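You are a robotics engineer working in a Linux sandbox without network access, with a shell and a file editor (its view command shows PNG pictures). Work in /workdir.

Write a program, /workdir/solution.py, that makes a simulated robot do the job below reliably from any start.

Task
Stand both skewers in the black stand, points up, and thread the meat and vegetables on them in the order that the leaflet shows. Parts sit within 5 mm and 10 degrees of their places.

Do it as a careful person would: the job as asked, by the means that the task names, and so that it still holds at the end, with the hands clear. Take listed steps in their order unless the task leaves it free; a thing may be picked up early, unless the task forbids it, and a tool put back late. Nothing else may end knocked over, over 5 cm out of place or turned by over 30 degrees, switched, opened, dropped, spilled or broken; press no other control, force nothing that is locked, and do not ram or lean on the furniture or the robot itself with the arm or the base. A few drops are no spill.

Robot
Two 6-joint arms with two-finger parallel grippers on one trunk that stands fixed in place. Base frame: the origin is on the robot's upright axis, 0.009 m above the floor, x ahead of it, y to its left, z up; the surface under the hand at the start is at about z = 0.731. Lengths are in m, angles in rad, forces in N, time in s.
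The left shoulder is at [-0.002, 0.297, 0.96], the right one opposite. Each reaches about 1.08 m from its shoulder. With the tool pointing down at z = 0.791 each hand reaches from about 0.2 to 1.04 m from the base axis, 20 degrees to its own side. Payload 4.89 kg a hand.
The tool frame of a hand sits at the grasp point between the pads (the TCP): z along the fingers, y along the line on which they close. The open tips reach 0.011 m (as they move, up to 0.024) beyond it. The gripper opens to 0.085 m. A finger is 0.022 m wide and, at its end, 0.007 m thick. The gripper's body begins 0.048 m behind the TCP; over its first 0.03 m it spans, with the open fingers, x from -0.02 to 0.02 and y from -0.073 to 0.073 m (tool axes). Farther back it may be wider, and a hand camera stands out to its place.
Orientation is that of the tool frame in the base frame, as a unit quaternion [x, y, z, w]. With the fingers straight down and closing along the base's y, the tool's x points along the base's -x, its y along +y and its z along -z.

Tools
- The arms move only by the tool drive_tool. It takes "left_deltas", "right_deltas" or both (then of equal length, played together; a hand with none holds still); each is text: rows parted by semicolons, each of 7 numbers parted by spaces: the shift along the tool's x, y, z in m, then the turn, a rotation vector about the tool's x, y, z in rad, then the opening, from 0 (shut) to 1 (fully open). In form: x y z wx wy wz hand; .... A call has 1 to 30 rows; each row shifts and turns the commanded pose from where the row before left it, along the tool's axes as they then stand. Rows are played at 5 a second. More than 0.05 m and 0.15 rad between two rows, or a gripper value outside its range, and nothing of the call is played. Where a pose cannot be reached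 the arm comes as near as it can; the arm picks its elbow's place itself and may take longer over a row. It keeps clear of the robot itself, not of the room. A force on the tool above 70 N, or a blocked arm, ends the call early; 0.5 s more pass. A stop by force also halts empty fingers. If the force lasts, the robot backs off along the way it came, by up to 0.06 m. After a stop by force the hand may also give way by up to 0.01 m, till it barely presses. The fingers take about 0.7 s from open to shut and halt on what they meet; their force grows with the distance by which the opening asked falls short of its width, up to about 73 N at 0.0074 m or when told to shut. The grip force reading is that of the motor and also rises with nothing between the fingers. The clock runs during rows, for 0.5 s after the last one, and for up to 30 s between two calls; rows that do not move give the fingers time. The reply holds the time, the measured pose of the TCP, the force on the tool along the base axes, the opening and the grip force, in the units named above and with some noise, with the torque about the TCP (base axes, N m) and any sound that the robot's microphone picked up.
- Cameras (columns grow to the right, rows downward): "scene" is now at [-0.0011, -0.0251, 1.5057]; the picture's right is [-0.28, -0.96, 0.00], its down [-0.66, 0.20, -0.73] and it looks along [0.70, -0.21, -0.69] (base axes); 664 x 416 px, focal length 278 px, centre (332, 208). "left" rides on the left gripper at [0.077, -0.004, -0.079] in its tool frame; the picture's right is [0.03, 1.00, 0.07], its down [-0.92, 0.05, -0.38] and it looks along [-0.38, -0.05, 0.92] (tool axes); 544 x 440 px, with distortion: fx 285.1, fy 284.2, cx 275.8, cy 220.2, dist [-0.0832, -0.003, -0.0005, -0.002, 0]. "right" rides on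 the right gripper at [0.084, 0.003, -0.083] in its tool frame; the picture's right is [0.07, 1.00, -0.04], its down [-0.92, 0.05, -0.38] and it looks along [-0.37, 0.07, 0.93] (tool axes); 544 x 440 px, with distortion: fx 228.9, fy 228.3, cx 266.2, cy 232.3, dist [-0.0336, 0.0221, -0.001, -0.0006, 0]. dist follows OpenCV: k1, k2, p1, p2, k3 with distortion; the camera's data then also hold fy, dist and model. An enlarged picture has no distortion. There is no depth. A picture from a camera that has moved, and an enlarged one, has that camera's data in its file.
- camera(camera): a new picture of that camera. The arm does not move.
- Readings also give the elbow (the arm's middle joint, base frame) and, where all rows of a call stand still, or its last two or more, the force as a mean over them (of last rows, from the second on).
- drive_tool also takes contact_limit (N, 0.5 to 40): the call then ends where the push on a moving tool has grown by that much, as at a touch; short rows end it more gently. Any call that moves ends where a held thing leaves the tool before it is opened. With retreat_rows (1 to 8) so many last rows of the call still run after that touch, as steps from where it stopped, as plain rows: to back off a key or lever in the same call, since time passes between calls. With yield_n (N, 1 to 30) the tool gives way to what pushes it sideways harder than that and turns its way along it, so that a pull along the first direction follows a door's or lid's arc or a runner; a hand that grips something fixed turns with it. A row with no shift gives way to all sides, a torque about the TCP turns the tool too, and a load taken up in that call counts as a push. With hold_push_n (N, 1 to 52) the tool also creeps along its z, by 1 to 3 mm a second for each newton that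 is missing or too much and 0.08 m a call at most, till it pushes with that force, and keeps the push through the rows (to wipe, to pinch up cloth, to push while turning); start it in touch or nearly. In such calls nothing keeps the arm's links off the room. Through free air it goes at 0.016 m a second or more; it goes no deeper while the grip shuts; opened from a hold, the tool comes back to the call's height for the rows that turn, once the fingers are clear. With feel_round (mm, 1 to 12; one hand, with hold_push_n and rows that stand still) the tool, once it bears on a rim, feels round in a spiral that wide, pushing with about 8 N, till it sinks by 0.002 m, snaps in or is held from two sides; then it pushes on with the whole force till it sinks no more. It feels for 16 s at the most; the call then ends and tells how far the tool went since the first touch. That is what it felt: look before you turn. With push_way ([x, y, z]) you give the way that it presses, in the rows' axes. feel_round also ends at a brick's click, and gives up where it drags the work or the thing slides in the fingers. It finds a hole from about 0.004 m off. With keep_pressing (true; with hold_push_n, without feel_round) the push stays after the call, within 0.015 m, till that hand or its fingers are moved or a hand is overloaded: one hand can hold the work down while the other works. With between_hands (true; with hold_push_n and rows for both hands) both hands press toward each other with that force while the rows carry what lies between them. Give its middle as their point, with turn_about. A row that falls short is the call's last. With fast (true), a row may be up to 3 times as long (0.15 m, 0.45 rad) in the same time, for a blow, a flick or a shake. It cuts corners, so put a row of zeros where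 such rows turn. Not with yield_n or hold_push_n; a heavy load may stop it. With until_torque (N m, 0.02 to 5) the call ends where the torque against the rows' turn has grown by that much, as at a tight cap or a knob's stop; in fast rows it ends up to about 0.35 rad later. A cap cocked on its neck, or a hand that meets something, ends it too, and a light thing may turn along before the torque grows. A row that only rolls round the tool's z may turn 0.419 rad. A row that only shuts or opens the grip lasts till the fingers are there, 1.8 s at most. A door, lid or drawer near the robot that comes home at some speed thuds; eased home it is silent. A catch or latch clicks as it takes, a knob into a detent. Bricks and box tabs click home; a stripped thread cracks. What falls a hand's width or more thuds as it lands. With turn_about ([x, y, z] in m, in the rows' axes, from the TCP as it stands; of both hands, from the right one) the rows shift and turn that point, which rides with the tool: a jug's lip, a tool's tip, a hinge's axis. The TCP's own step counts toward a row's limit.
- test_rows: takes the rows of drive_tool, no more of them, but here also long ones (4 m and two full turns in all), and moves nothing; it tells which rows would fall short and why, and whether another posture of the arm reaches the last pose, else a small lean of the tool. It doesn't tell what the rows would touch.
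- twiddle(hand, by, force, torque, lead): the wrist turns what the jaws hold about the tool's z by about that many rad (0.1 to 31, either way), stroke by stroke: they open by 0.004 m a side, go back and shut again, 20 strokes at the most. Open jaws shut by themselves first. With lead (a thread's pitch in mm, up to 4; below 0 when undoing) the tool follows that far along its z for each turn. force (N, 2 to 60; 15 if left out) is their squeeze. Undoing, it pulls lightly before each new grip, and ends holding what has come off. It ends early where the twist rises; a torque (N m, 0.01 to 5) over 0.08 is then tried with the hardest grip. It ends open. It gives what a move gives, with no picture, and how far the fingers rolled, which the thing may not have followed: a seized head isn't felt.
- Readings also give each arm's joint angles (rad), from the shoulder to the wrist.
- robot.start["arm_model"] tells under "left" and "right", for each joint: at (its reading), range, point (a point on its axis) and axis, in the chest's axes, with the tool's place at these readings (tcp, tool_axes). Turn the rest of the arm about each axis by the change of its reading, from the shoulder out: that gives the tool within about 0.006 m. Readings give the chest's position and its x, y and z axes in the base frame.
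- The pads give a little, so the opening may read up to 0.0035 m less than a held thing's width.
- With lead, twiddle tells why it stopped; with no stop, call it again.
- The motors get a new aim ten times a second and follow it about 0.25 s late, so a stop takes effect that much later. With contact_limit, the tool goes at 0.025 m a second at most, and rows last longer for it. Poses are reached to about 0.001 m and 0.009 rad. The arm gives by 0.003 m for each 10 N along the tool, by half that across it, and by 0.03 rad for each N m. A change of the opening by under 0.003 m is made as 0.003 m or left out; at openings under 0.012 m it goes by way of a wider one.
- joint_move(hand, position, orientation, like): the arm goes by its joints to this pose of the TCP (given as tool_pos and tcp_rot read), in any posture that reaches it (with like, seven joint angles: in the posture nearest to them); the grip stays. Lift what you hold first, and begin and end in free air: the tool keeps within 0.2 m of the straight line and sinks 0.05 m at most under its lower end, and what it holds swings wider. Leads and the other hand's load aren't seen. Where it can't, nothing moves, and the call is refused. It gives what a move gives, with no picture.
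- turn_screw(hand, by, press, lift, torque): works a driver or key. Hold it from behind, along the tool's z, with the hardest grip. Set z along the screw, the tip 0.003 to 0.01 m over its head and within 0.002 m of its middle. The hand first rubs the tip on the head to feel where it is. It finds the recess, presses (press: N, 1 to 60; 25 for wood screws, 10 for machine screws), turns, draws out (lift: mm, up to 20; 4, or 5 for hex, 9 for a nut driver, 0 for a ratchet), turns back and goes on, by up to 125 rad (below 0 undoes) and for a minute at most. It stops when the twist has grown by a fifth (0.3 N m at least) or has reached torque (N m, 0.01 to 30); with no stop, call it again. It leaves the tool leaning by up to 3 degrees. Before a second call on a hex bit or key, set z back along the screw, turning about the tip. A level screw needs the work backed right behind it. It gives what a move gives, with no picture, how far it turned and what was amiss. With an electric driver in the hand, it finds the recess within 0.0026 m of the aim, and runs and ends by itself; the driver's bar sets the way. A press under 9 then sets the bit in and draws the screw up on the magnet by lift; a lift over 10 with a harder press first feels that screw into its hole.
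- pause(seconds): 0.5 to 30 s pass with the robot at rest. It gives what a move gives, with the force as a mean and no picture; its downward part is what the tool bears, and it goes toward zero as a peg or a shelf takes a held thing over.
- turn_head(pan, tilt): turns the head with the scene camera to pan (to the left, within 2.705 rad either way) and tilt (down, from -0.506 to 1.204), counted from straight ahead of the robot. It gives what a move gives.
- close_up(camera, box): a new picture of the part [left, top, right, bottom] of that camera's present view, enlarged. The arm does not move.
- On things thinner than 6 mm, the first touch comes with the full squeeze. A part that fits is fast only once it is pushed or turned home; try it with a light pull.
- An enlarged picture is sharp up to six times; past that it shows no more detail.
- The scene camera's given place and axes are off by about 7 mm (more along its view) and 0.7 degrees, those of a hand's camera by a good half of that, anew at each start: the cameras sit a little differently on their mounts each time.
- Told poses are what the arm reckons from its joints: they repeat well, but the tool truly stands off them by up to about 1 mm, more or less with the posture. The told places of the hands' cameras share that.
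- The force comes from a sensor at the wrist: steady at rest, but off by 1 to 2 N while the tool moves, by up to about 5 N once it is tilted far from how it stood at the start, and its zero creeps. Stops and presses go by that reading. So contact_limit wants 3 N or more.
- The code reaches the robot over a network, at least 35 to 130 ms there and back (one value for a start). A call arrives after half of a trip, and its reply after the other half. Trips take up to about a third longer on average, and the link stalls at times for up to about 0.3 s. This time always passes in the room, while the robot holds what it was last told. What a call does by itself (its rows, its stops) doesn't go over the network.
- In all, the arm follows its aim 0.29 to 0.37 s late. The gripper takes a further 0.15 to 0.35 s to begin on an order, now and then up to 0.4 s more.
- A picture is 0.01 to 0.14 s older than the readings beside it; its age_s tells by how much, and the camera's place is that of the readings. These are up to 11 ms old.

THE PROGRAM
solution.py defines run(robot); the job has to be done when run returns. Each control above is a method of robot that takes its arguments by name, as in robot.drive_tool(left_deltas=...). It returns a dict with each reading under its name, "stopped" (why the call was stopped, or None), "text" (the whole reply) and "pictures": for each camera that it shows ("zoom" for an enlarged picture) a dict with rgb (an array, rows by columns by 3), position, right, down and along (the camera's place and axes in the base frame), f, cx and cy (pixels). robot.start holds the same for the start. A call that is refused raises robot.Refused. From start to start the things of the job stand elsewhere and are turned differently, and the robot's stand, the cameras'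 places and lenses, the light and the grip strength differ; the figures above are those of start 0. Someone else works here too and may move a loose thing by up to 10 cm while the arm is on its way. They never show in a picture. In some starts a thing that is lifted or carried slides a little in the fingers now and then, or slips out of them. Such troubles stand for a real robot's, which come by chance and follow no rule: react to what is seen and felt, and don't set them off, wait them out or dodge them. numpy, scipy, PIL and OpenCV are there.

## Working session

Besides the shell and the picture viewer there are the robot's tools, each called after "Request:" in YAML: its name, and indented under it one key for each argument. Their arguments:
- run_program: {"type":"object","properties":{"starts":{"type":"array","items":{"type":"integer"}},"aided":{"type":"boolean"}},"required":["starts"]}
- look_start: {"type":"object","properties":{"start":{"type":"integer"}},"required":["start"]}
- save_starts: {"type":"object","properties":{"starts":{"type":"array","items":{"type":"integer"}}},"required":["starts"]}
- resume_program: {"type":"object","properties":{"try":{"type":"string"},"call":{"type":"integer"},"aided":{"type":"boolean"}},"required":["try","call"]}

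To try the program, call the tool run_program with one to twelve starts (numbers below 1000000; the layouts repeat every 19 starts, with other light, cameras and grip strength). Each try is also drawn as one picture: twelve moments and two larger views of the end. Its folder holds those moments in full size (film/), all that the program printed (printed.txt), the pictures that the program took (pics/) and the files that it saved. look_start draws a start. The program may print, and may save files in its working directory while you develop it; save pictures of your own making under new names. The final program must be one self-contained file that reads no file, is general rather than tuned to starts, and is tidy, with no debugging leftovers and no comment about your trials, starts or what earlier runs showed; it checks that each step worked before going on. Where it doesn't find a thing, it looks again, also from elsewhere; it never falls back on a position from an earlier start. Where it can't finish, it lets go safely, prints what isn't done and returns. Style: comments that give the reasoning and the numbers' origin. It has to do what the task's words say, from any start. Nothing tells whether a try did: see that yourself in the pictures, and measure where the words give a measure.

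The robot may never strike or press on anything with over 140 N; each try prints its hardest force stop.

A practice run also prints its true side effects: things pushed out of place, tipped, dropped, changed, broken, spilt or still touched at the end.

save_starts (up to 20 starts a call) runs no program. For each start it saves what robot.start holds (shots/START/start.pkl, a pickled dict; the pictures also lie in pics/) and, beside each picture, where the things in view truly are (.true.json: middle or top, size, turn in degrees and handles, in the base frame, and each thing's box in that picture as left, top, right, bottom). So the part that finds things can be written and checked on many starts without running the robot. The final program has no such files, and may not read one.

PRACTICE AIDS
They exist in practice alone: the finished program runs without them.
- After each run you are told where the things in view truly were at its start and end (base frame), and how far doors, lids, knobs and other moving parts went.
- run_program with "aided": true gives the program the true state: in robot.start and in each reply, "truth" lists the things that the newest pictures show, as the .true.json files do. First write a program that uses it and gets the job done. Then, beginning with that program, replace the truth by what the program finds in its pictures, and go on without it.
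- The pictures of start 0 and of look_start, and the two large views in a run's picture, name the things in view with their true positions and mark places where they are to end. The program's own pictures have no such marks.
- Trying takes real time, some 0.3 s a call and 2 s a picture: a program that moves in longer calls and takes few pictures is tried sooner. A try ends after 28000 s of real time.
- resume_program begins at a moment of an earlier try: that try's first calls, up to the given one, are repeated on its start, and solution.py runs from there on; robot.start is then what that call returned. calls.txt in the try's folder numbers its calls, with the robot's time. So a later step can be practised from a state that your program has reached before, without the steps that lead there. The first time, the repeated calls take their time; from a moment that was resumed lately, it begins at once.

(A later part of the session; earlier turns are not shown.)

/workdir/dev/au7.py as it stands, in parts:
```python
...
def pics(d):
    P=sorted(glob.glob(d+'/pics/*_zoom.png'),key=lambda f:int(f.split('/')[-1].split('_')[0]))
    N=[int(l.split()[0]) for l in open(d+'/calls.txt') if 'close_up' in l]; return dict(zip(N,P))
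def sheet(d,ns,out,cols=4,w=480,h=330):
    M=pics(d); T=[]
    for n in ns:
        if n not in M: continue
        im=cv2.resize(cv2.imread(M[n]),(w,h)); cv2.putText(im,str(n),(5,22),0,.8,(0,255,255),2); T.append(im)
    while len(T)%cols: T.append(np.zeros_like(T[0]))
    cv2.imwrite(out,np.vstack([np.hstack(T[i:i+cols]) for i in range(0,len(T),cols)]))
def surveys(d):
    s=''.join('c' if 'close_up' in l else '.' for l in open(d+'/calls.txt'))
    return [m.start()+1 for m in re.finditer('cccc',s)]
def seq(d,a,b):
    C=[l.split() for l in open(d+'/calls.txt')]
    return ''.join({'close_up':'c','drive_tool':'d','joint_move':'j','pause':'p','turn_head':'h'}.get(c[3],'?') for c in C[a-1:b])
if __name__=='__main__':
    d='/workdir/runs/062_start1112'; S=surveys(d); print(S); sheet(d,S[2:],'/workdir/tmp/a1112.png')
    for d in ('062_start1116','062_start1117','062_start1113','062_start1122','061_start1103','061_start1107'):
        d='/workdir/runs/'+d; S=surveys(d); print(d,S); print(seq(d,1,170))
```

View /workdir/tmp/a1117.png

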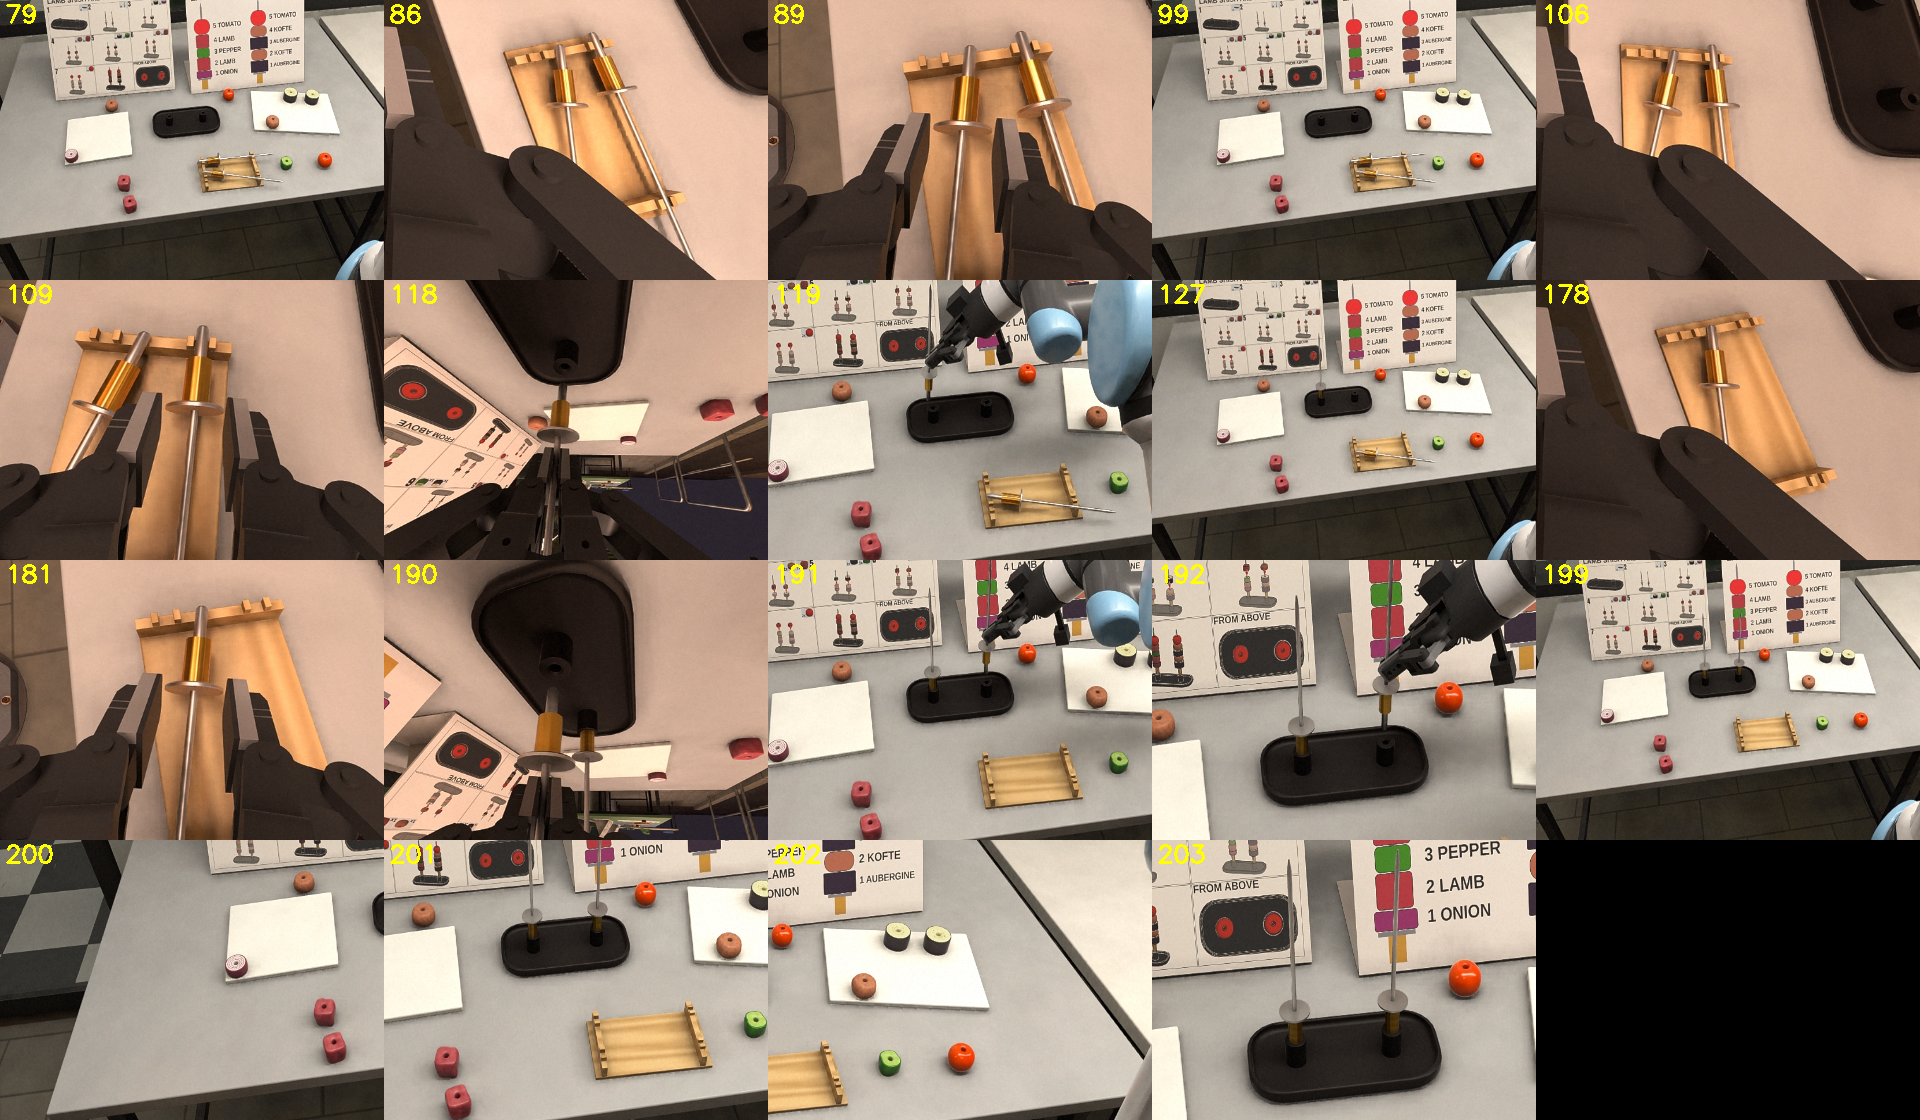

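View /workdir/tmp/a1107.png

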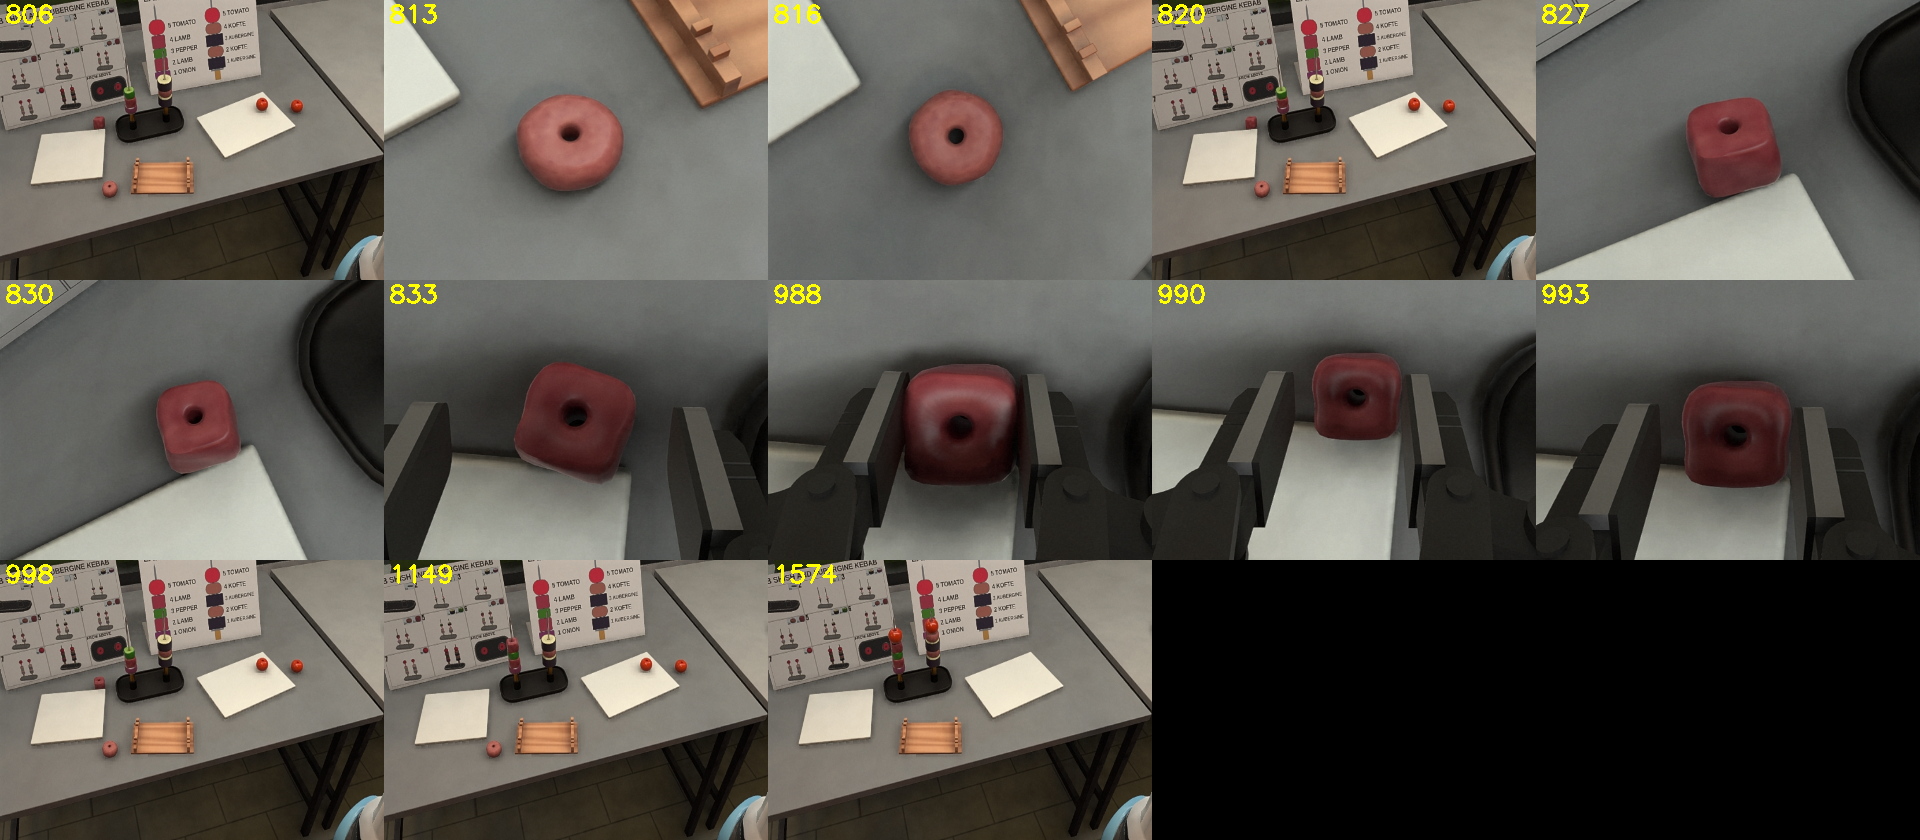

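View /workdir/tmp/a1116.png

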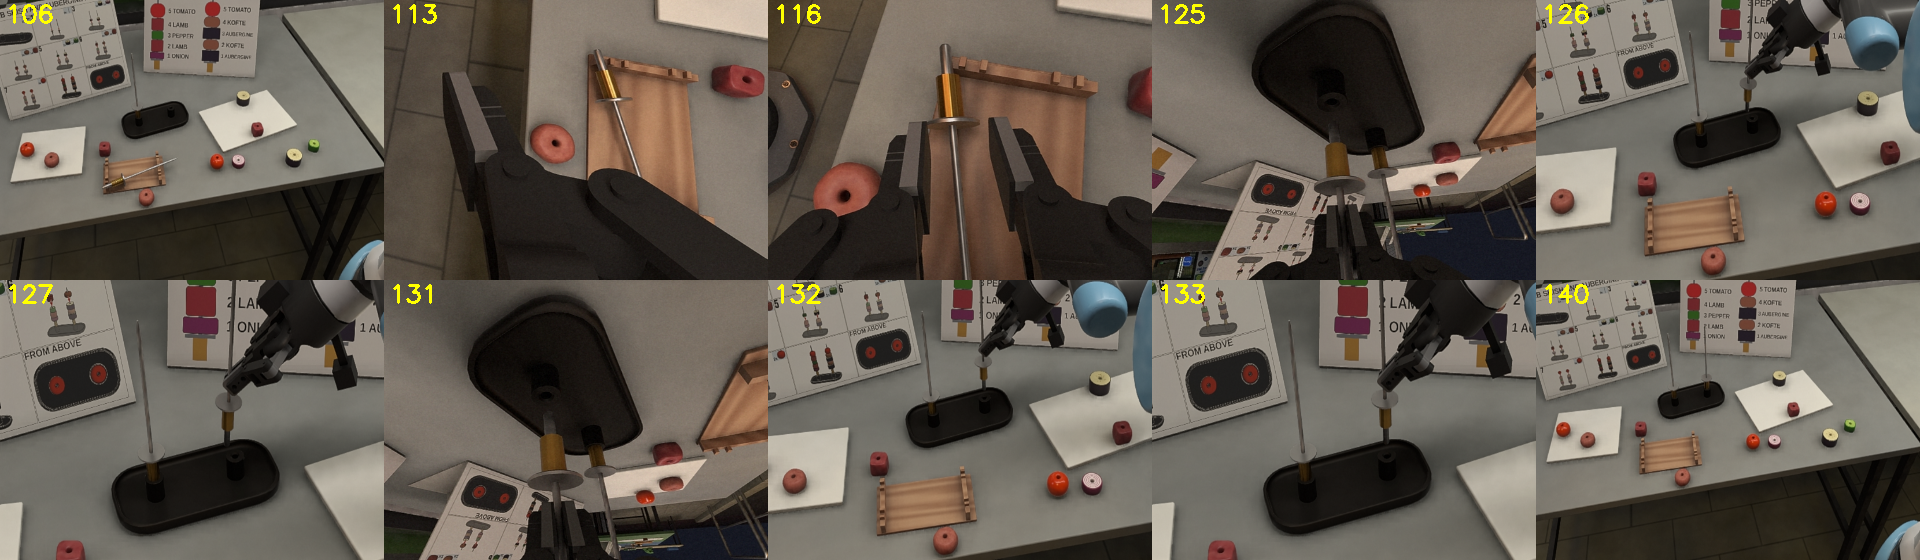

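```bash
cd /workdir/dev; cat > au9.py <<'E'
from au7 import *
R='/workdir/runs/'
rows=[]
for name,a,b in (('061_start1103',946,960),('062_start1122',848,862),('062_start1112',1049,1199)):
    d=R+name; M=pics(d); ns=[n for n in M if a+4<n<b]; print(name,seq(d,a,b),ns)
    sheet(d,[a]+ns[-3:]+[b],'/workdir/tmp/r.png',cols=5,w=384,h=280); rows.append(cv2.imread('/workdir/tmp/r.png'))
cv2.imwrite('/workdir/tmp/arest.png',np.vstack(rows))
T=[]
for d in sorted(glob.glob(R+'061_*')+glob.glob(R+'062_*')):
    M=pics(d); S=surveys(d)
    for n in (S[0],S[-1]):
        im=cv2.imread(M[n]); h,w=im.shape[:2]; im=cv2.resize(im[:int(h*.8)],(330,180)); cv2.putText(im,d[-4:]+(' end' if n==S[-1] else ''),(3,172),0,.55,(0,255,255),2); T.append(im)
cv2.imwrite('/workdir/tmp/aends.png',np.vstack([np.hstack(T[i:i+6]) for i in range(0,len(T),6)]))
E
python au9.py; cd ..; cmp solution.py runs/061_start1100/solution.py && cmp solution.py runs/062_start1123/solution.py && echo identical; grep -n "open(\|imread\|imwrite\|truth\|pickle\|print(" solution.py; grep -n "^import\|^from" solution.py; sed -n 1,60p solution.py
```

```text
061_start1103 cccccjdcjdcddjc [953, 956]
062_start1122 cccccjdcjdcddjc [855, 858]
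062_start1112 cccccjdcjdcjjdcdddppddppddpppddppddppddppddppddppddppddppddppddppppddppddppddppddpppppddpppppddpppppddpppppddpppppddpppppddpppppddppddpppppcdcpppcdddjc [1056, 1059, 1063, 1188, 1190, 1194]
identical
1699:        print(f"Not done: the {('left', 'right')[side]} skewer {state} {lacking}.")
1701:        print(f"The last trouble: {cook.last_trouble}.")
11:import collections
12:import contextlib
13:import functools
14:import itertools
15:from dataclasses import dataclass, field
17:import cv2
18:import numpy as np
19:from scipy.spatial.transform import Rotation
"""Stand two skewers in the stand and thread the meat and vegetables on them, as the leaflet shows.

The cameras are first set right against each other, since a bore leaves the shaft only about a
millimetre of play. Then each step begins with a look over the whole table, which finds the things
anew and shows whether the step before has worked. A hand's camera measures the next thing from close
by, the hand takes it, and it is measured once more in the fingers before it is put in its place.

Lengths are in m and angles in rad unless marked MM or DEG; places are in the base frame.
The sizes and colours of the things are measured from close pictures of them.
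"""
import collections
import contextlib
import functools
import itertools
from dataclasses import dataclass, field

import cv2
import numpy as np
from scipy.spatial.transform import Rotation

MM = 0.001
DEG = np.pi / 180
AHEAD, LEFT, UP = np.eye(3)


# ---------------------------------------------------------------- geometry

def unit(v):
    return v / (np.linalg.norm(v, axis=-1, keepdims=True) + 1e-12)


def rot(vector):
    return Rotation.from_rotvec(vector).as_matrix()


def bearing(v):
    return np.arctan2(v[1], v[0])


def level(angle):
    """The level unit vector with this bearing."""
    return np.array([np.cos(angle), np.sin(angle), 0.0])


def angle_between(a, b):
    return np.arccos(np.clip(unit(a) @ unit(b), -1, 1))


def off_square(angle):
    """How far an angle is from the nearest multiple of a right angle."""
    return abs((angle + np.pi / 4) % (np.pi / 2) - np.pi / 4)


def turn_onto(a, b):
    """The shortest turn that takes direction a to direction b."""
    return rot(unit(np.cross(a, b)) * angle_between(a, b))


def at_height(point, z):
    return np.array([point[0], point[1], z])
```

View /workdir/tmp/arest.png

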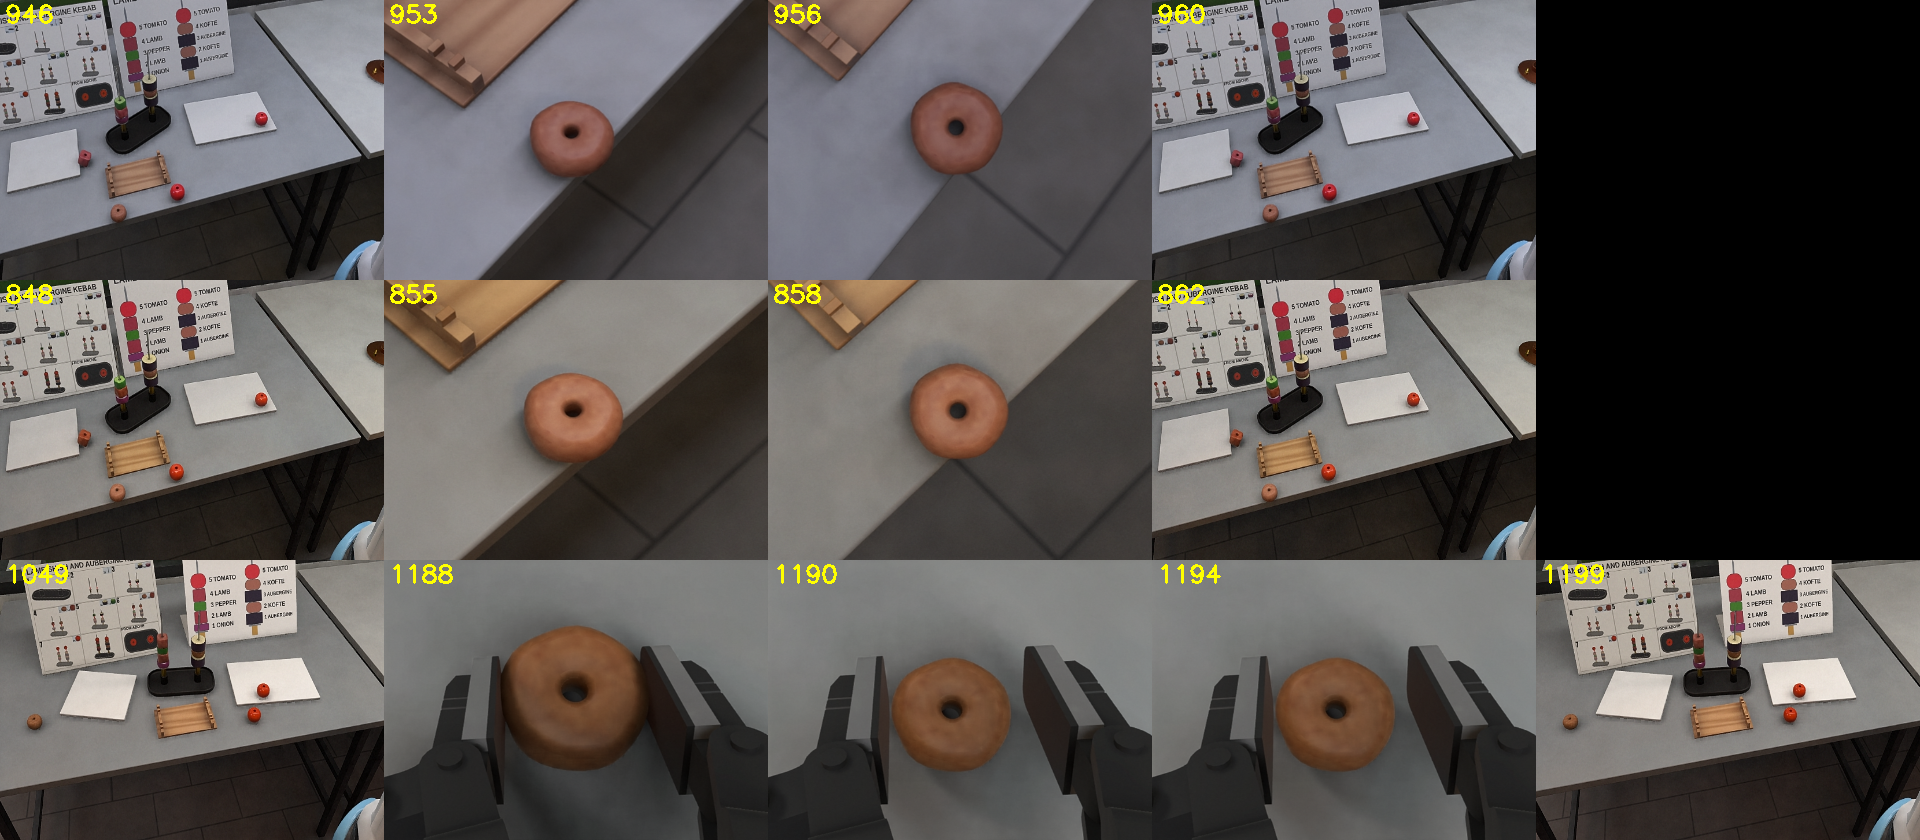

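View /workdir/tmp/aends.png

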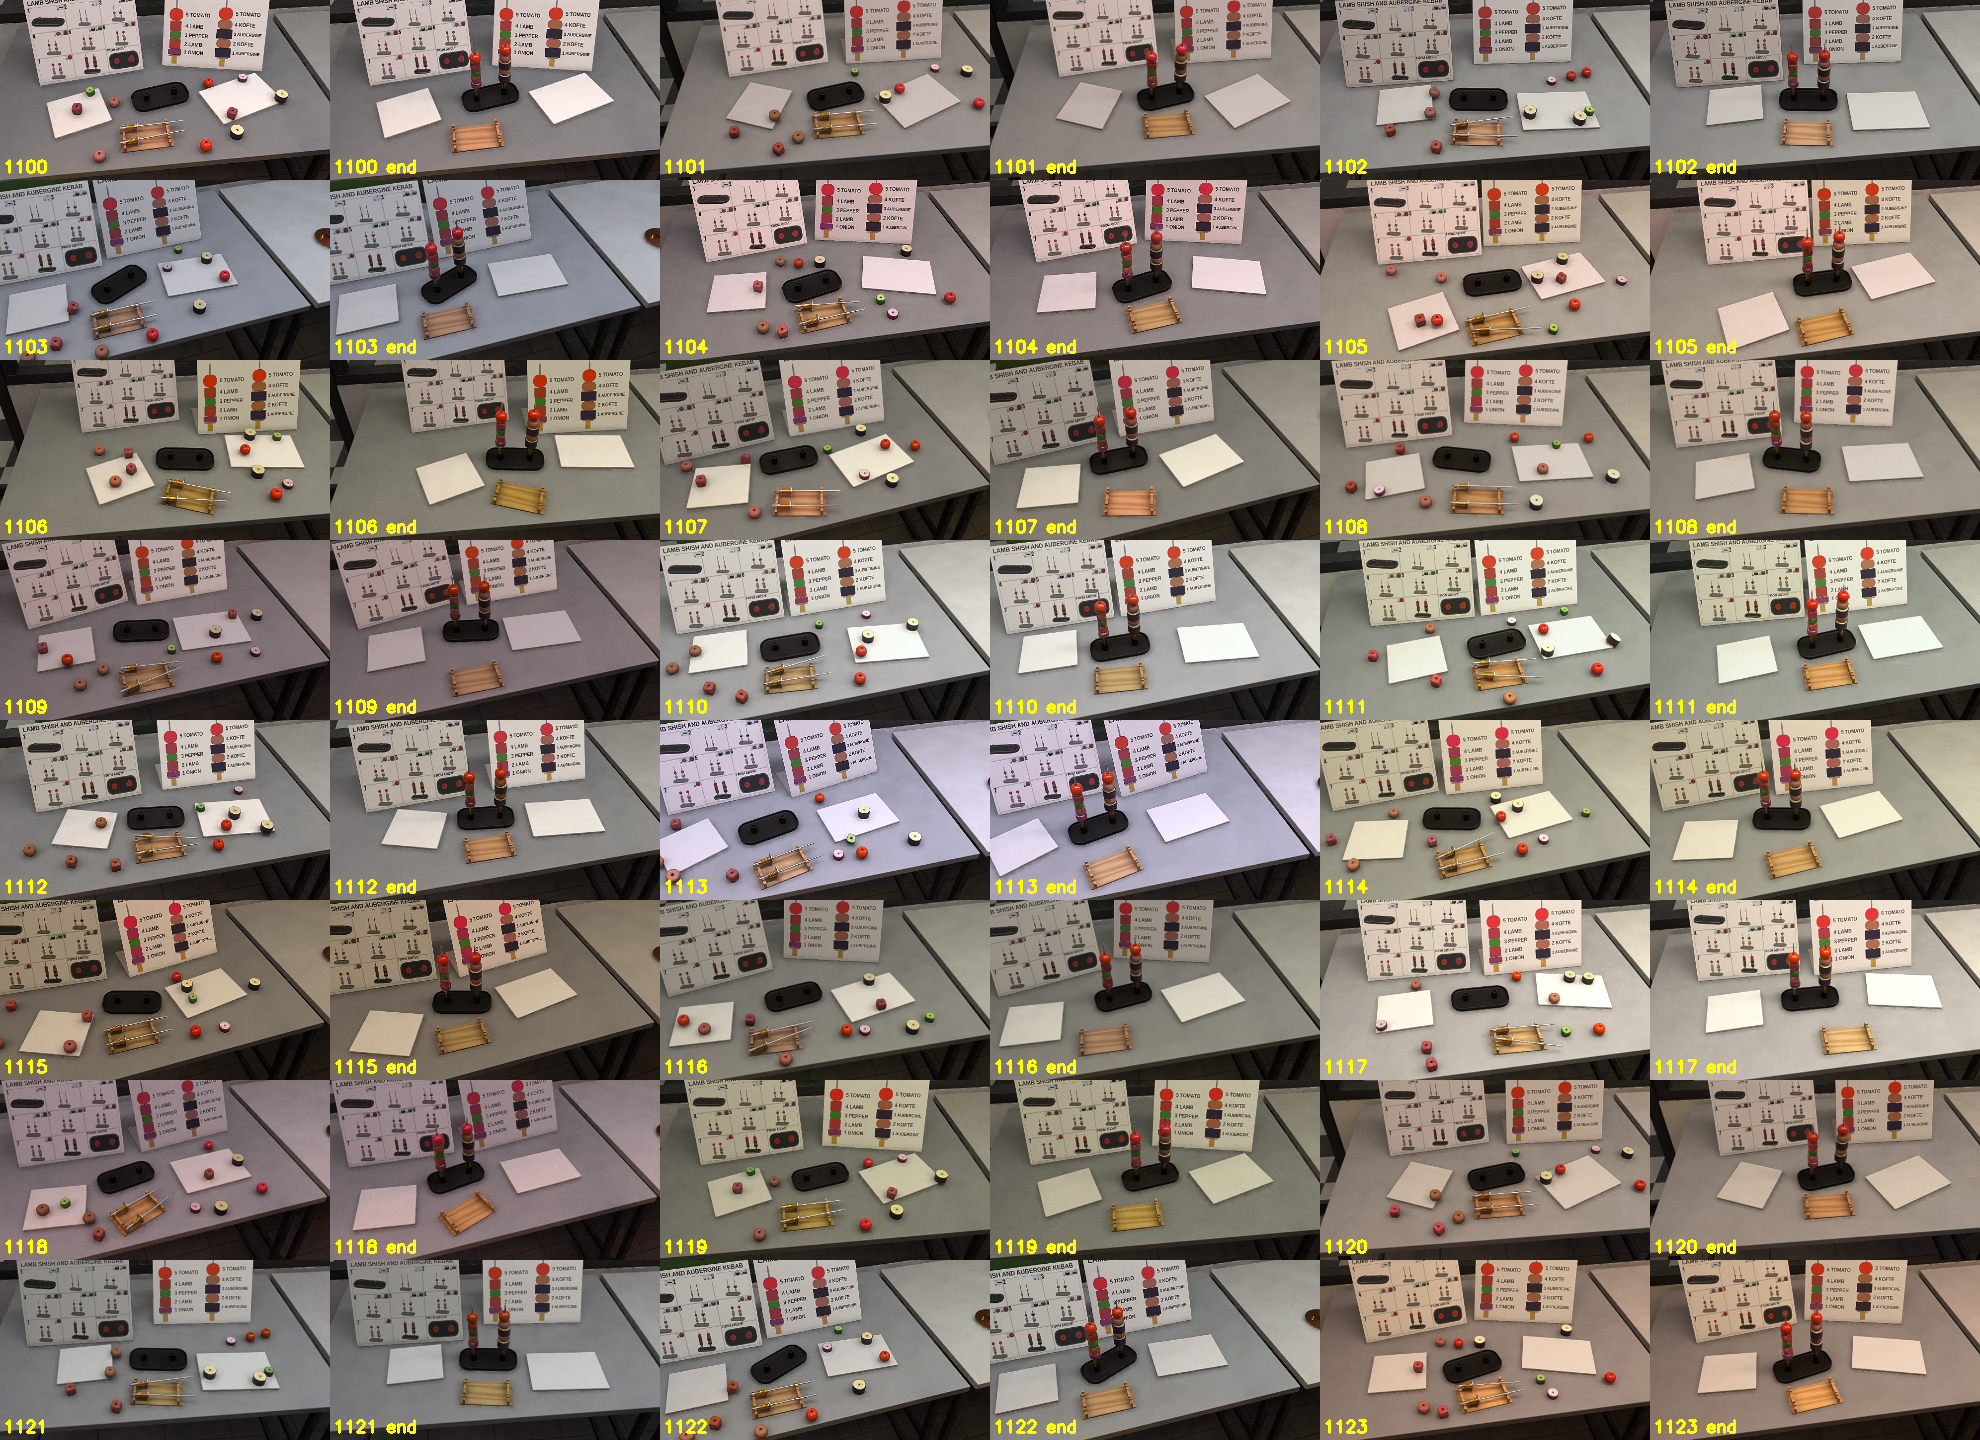

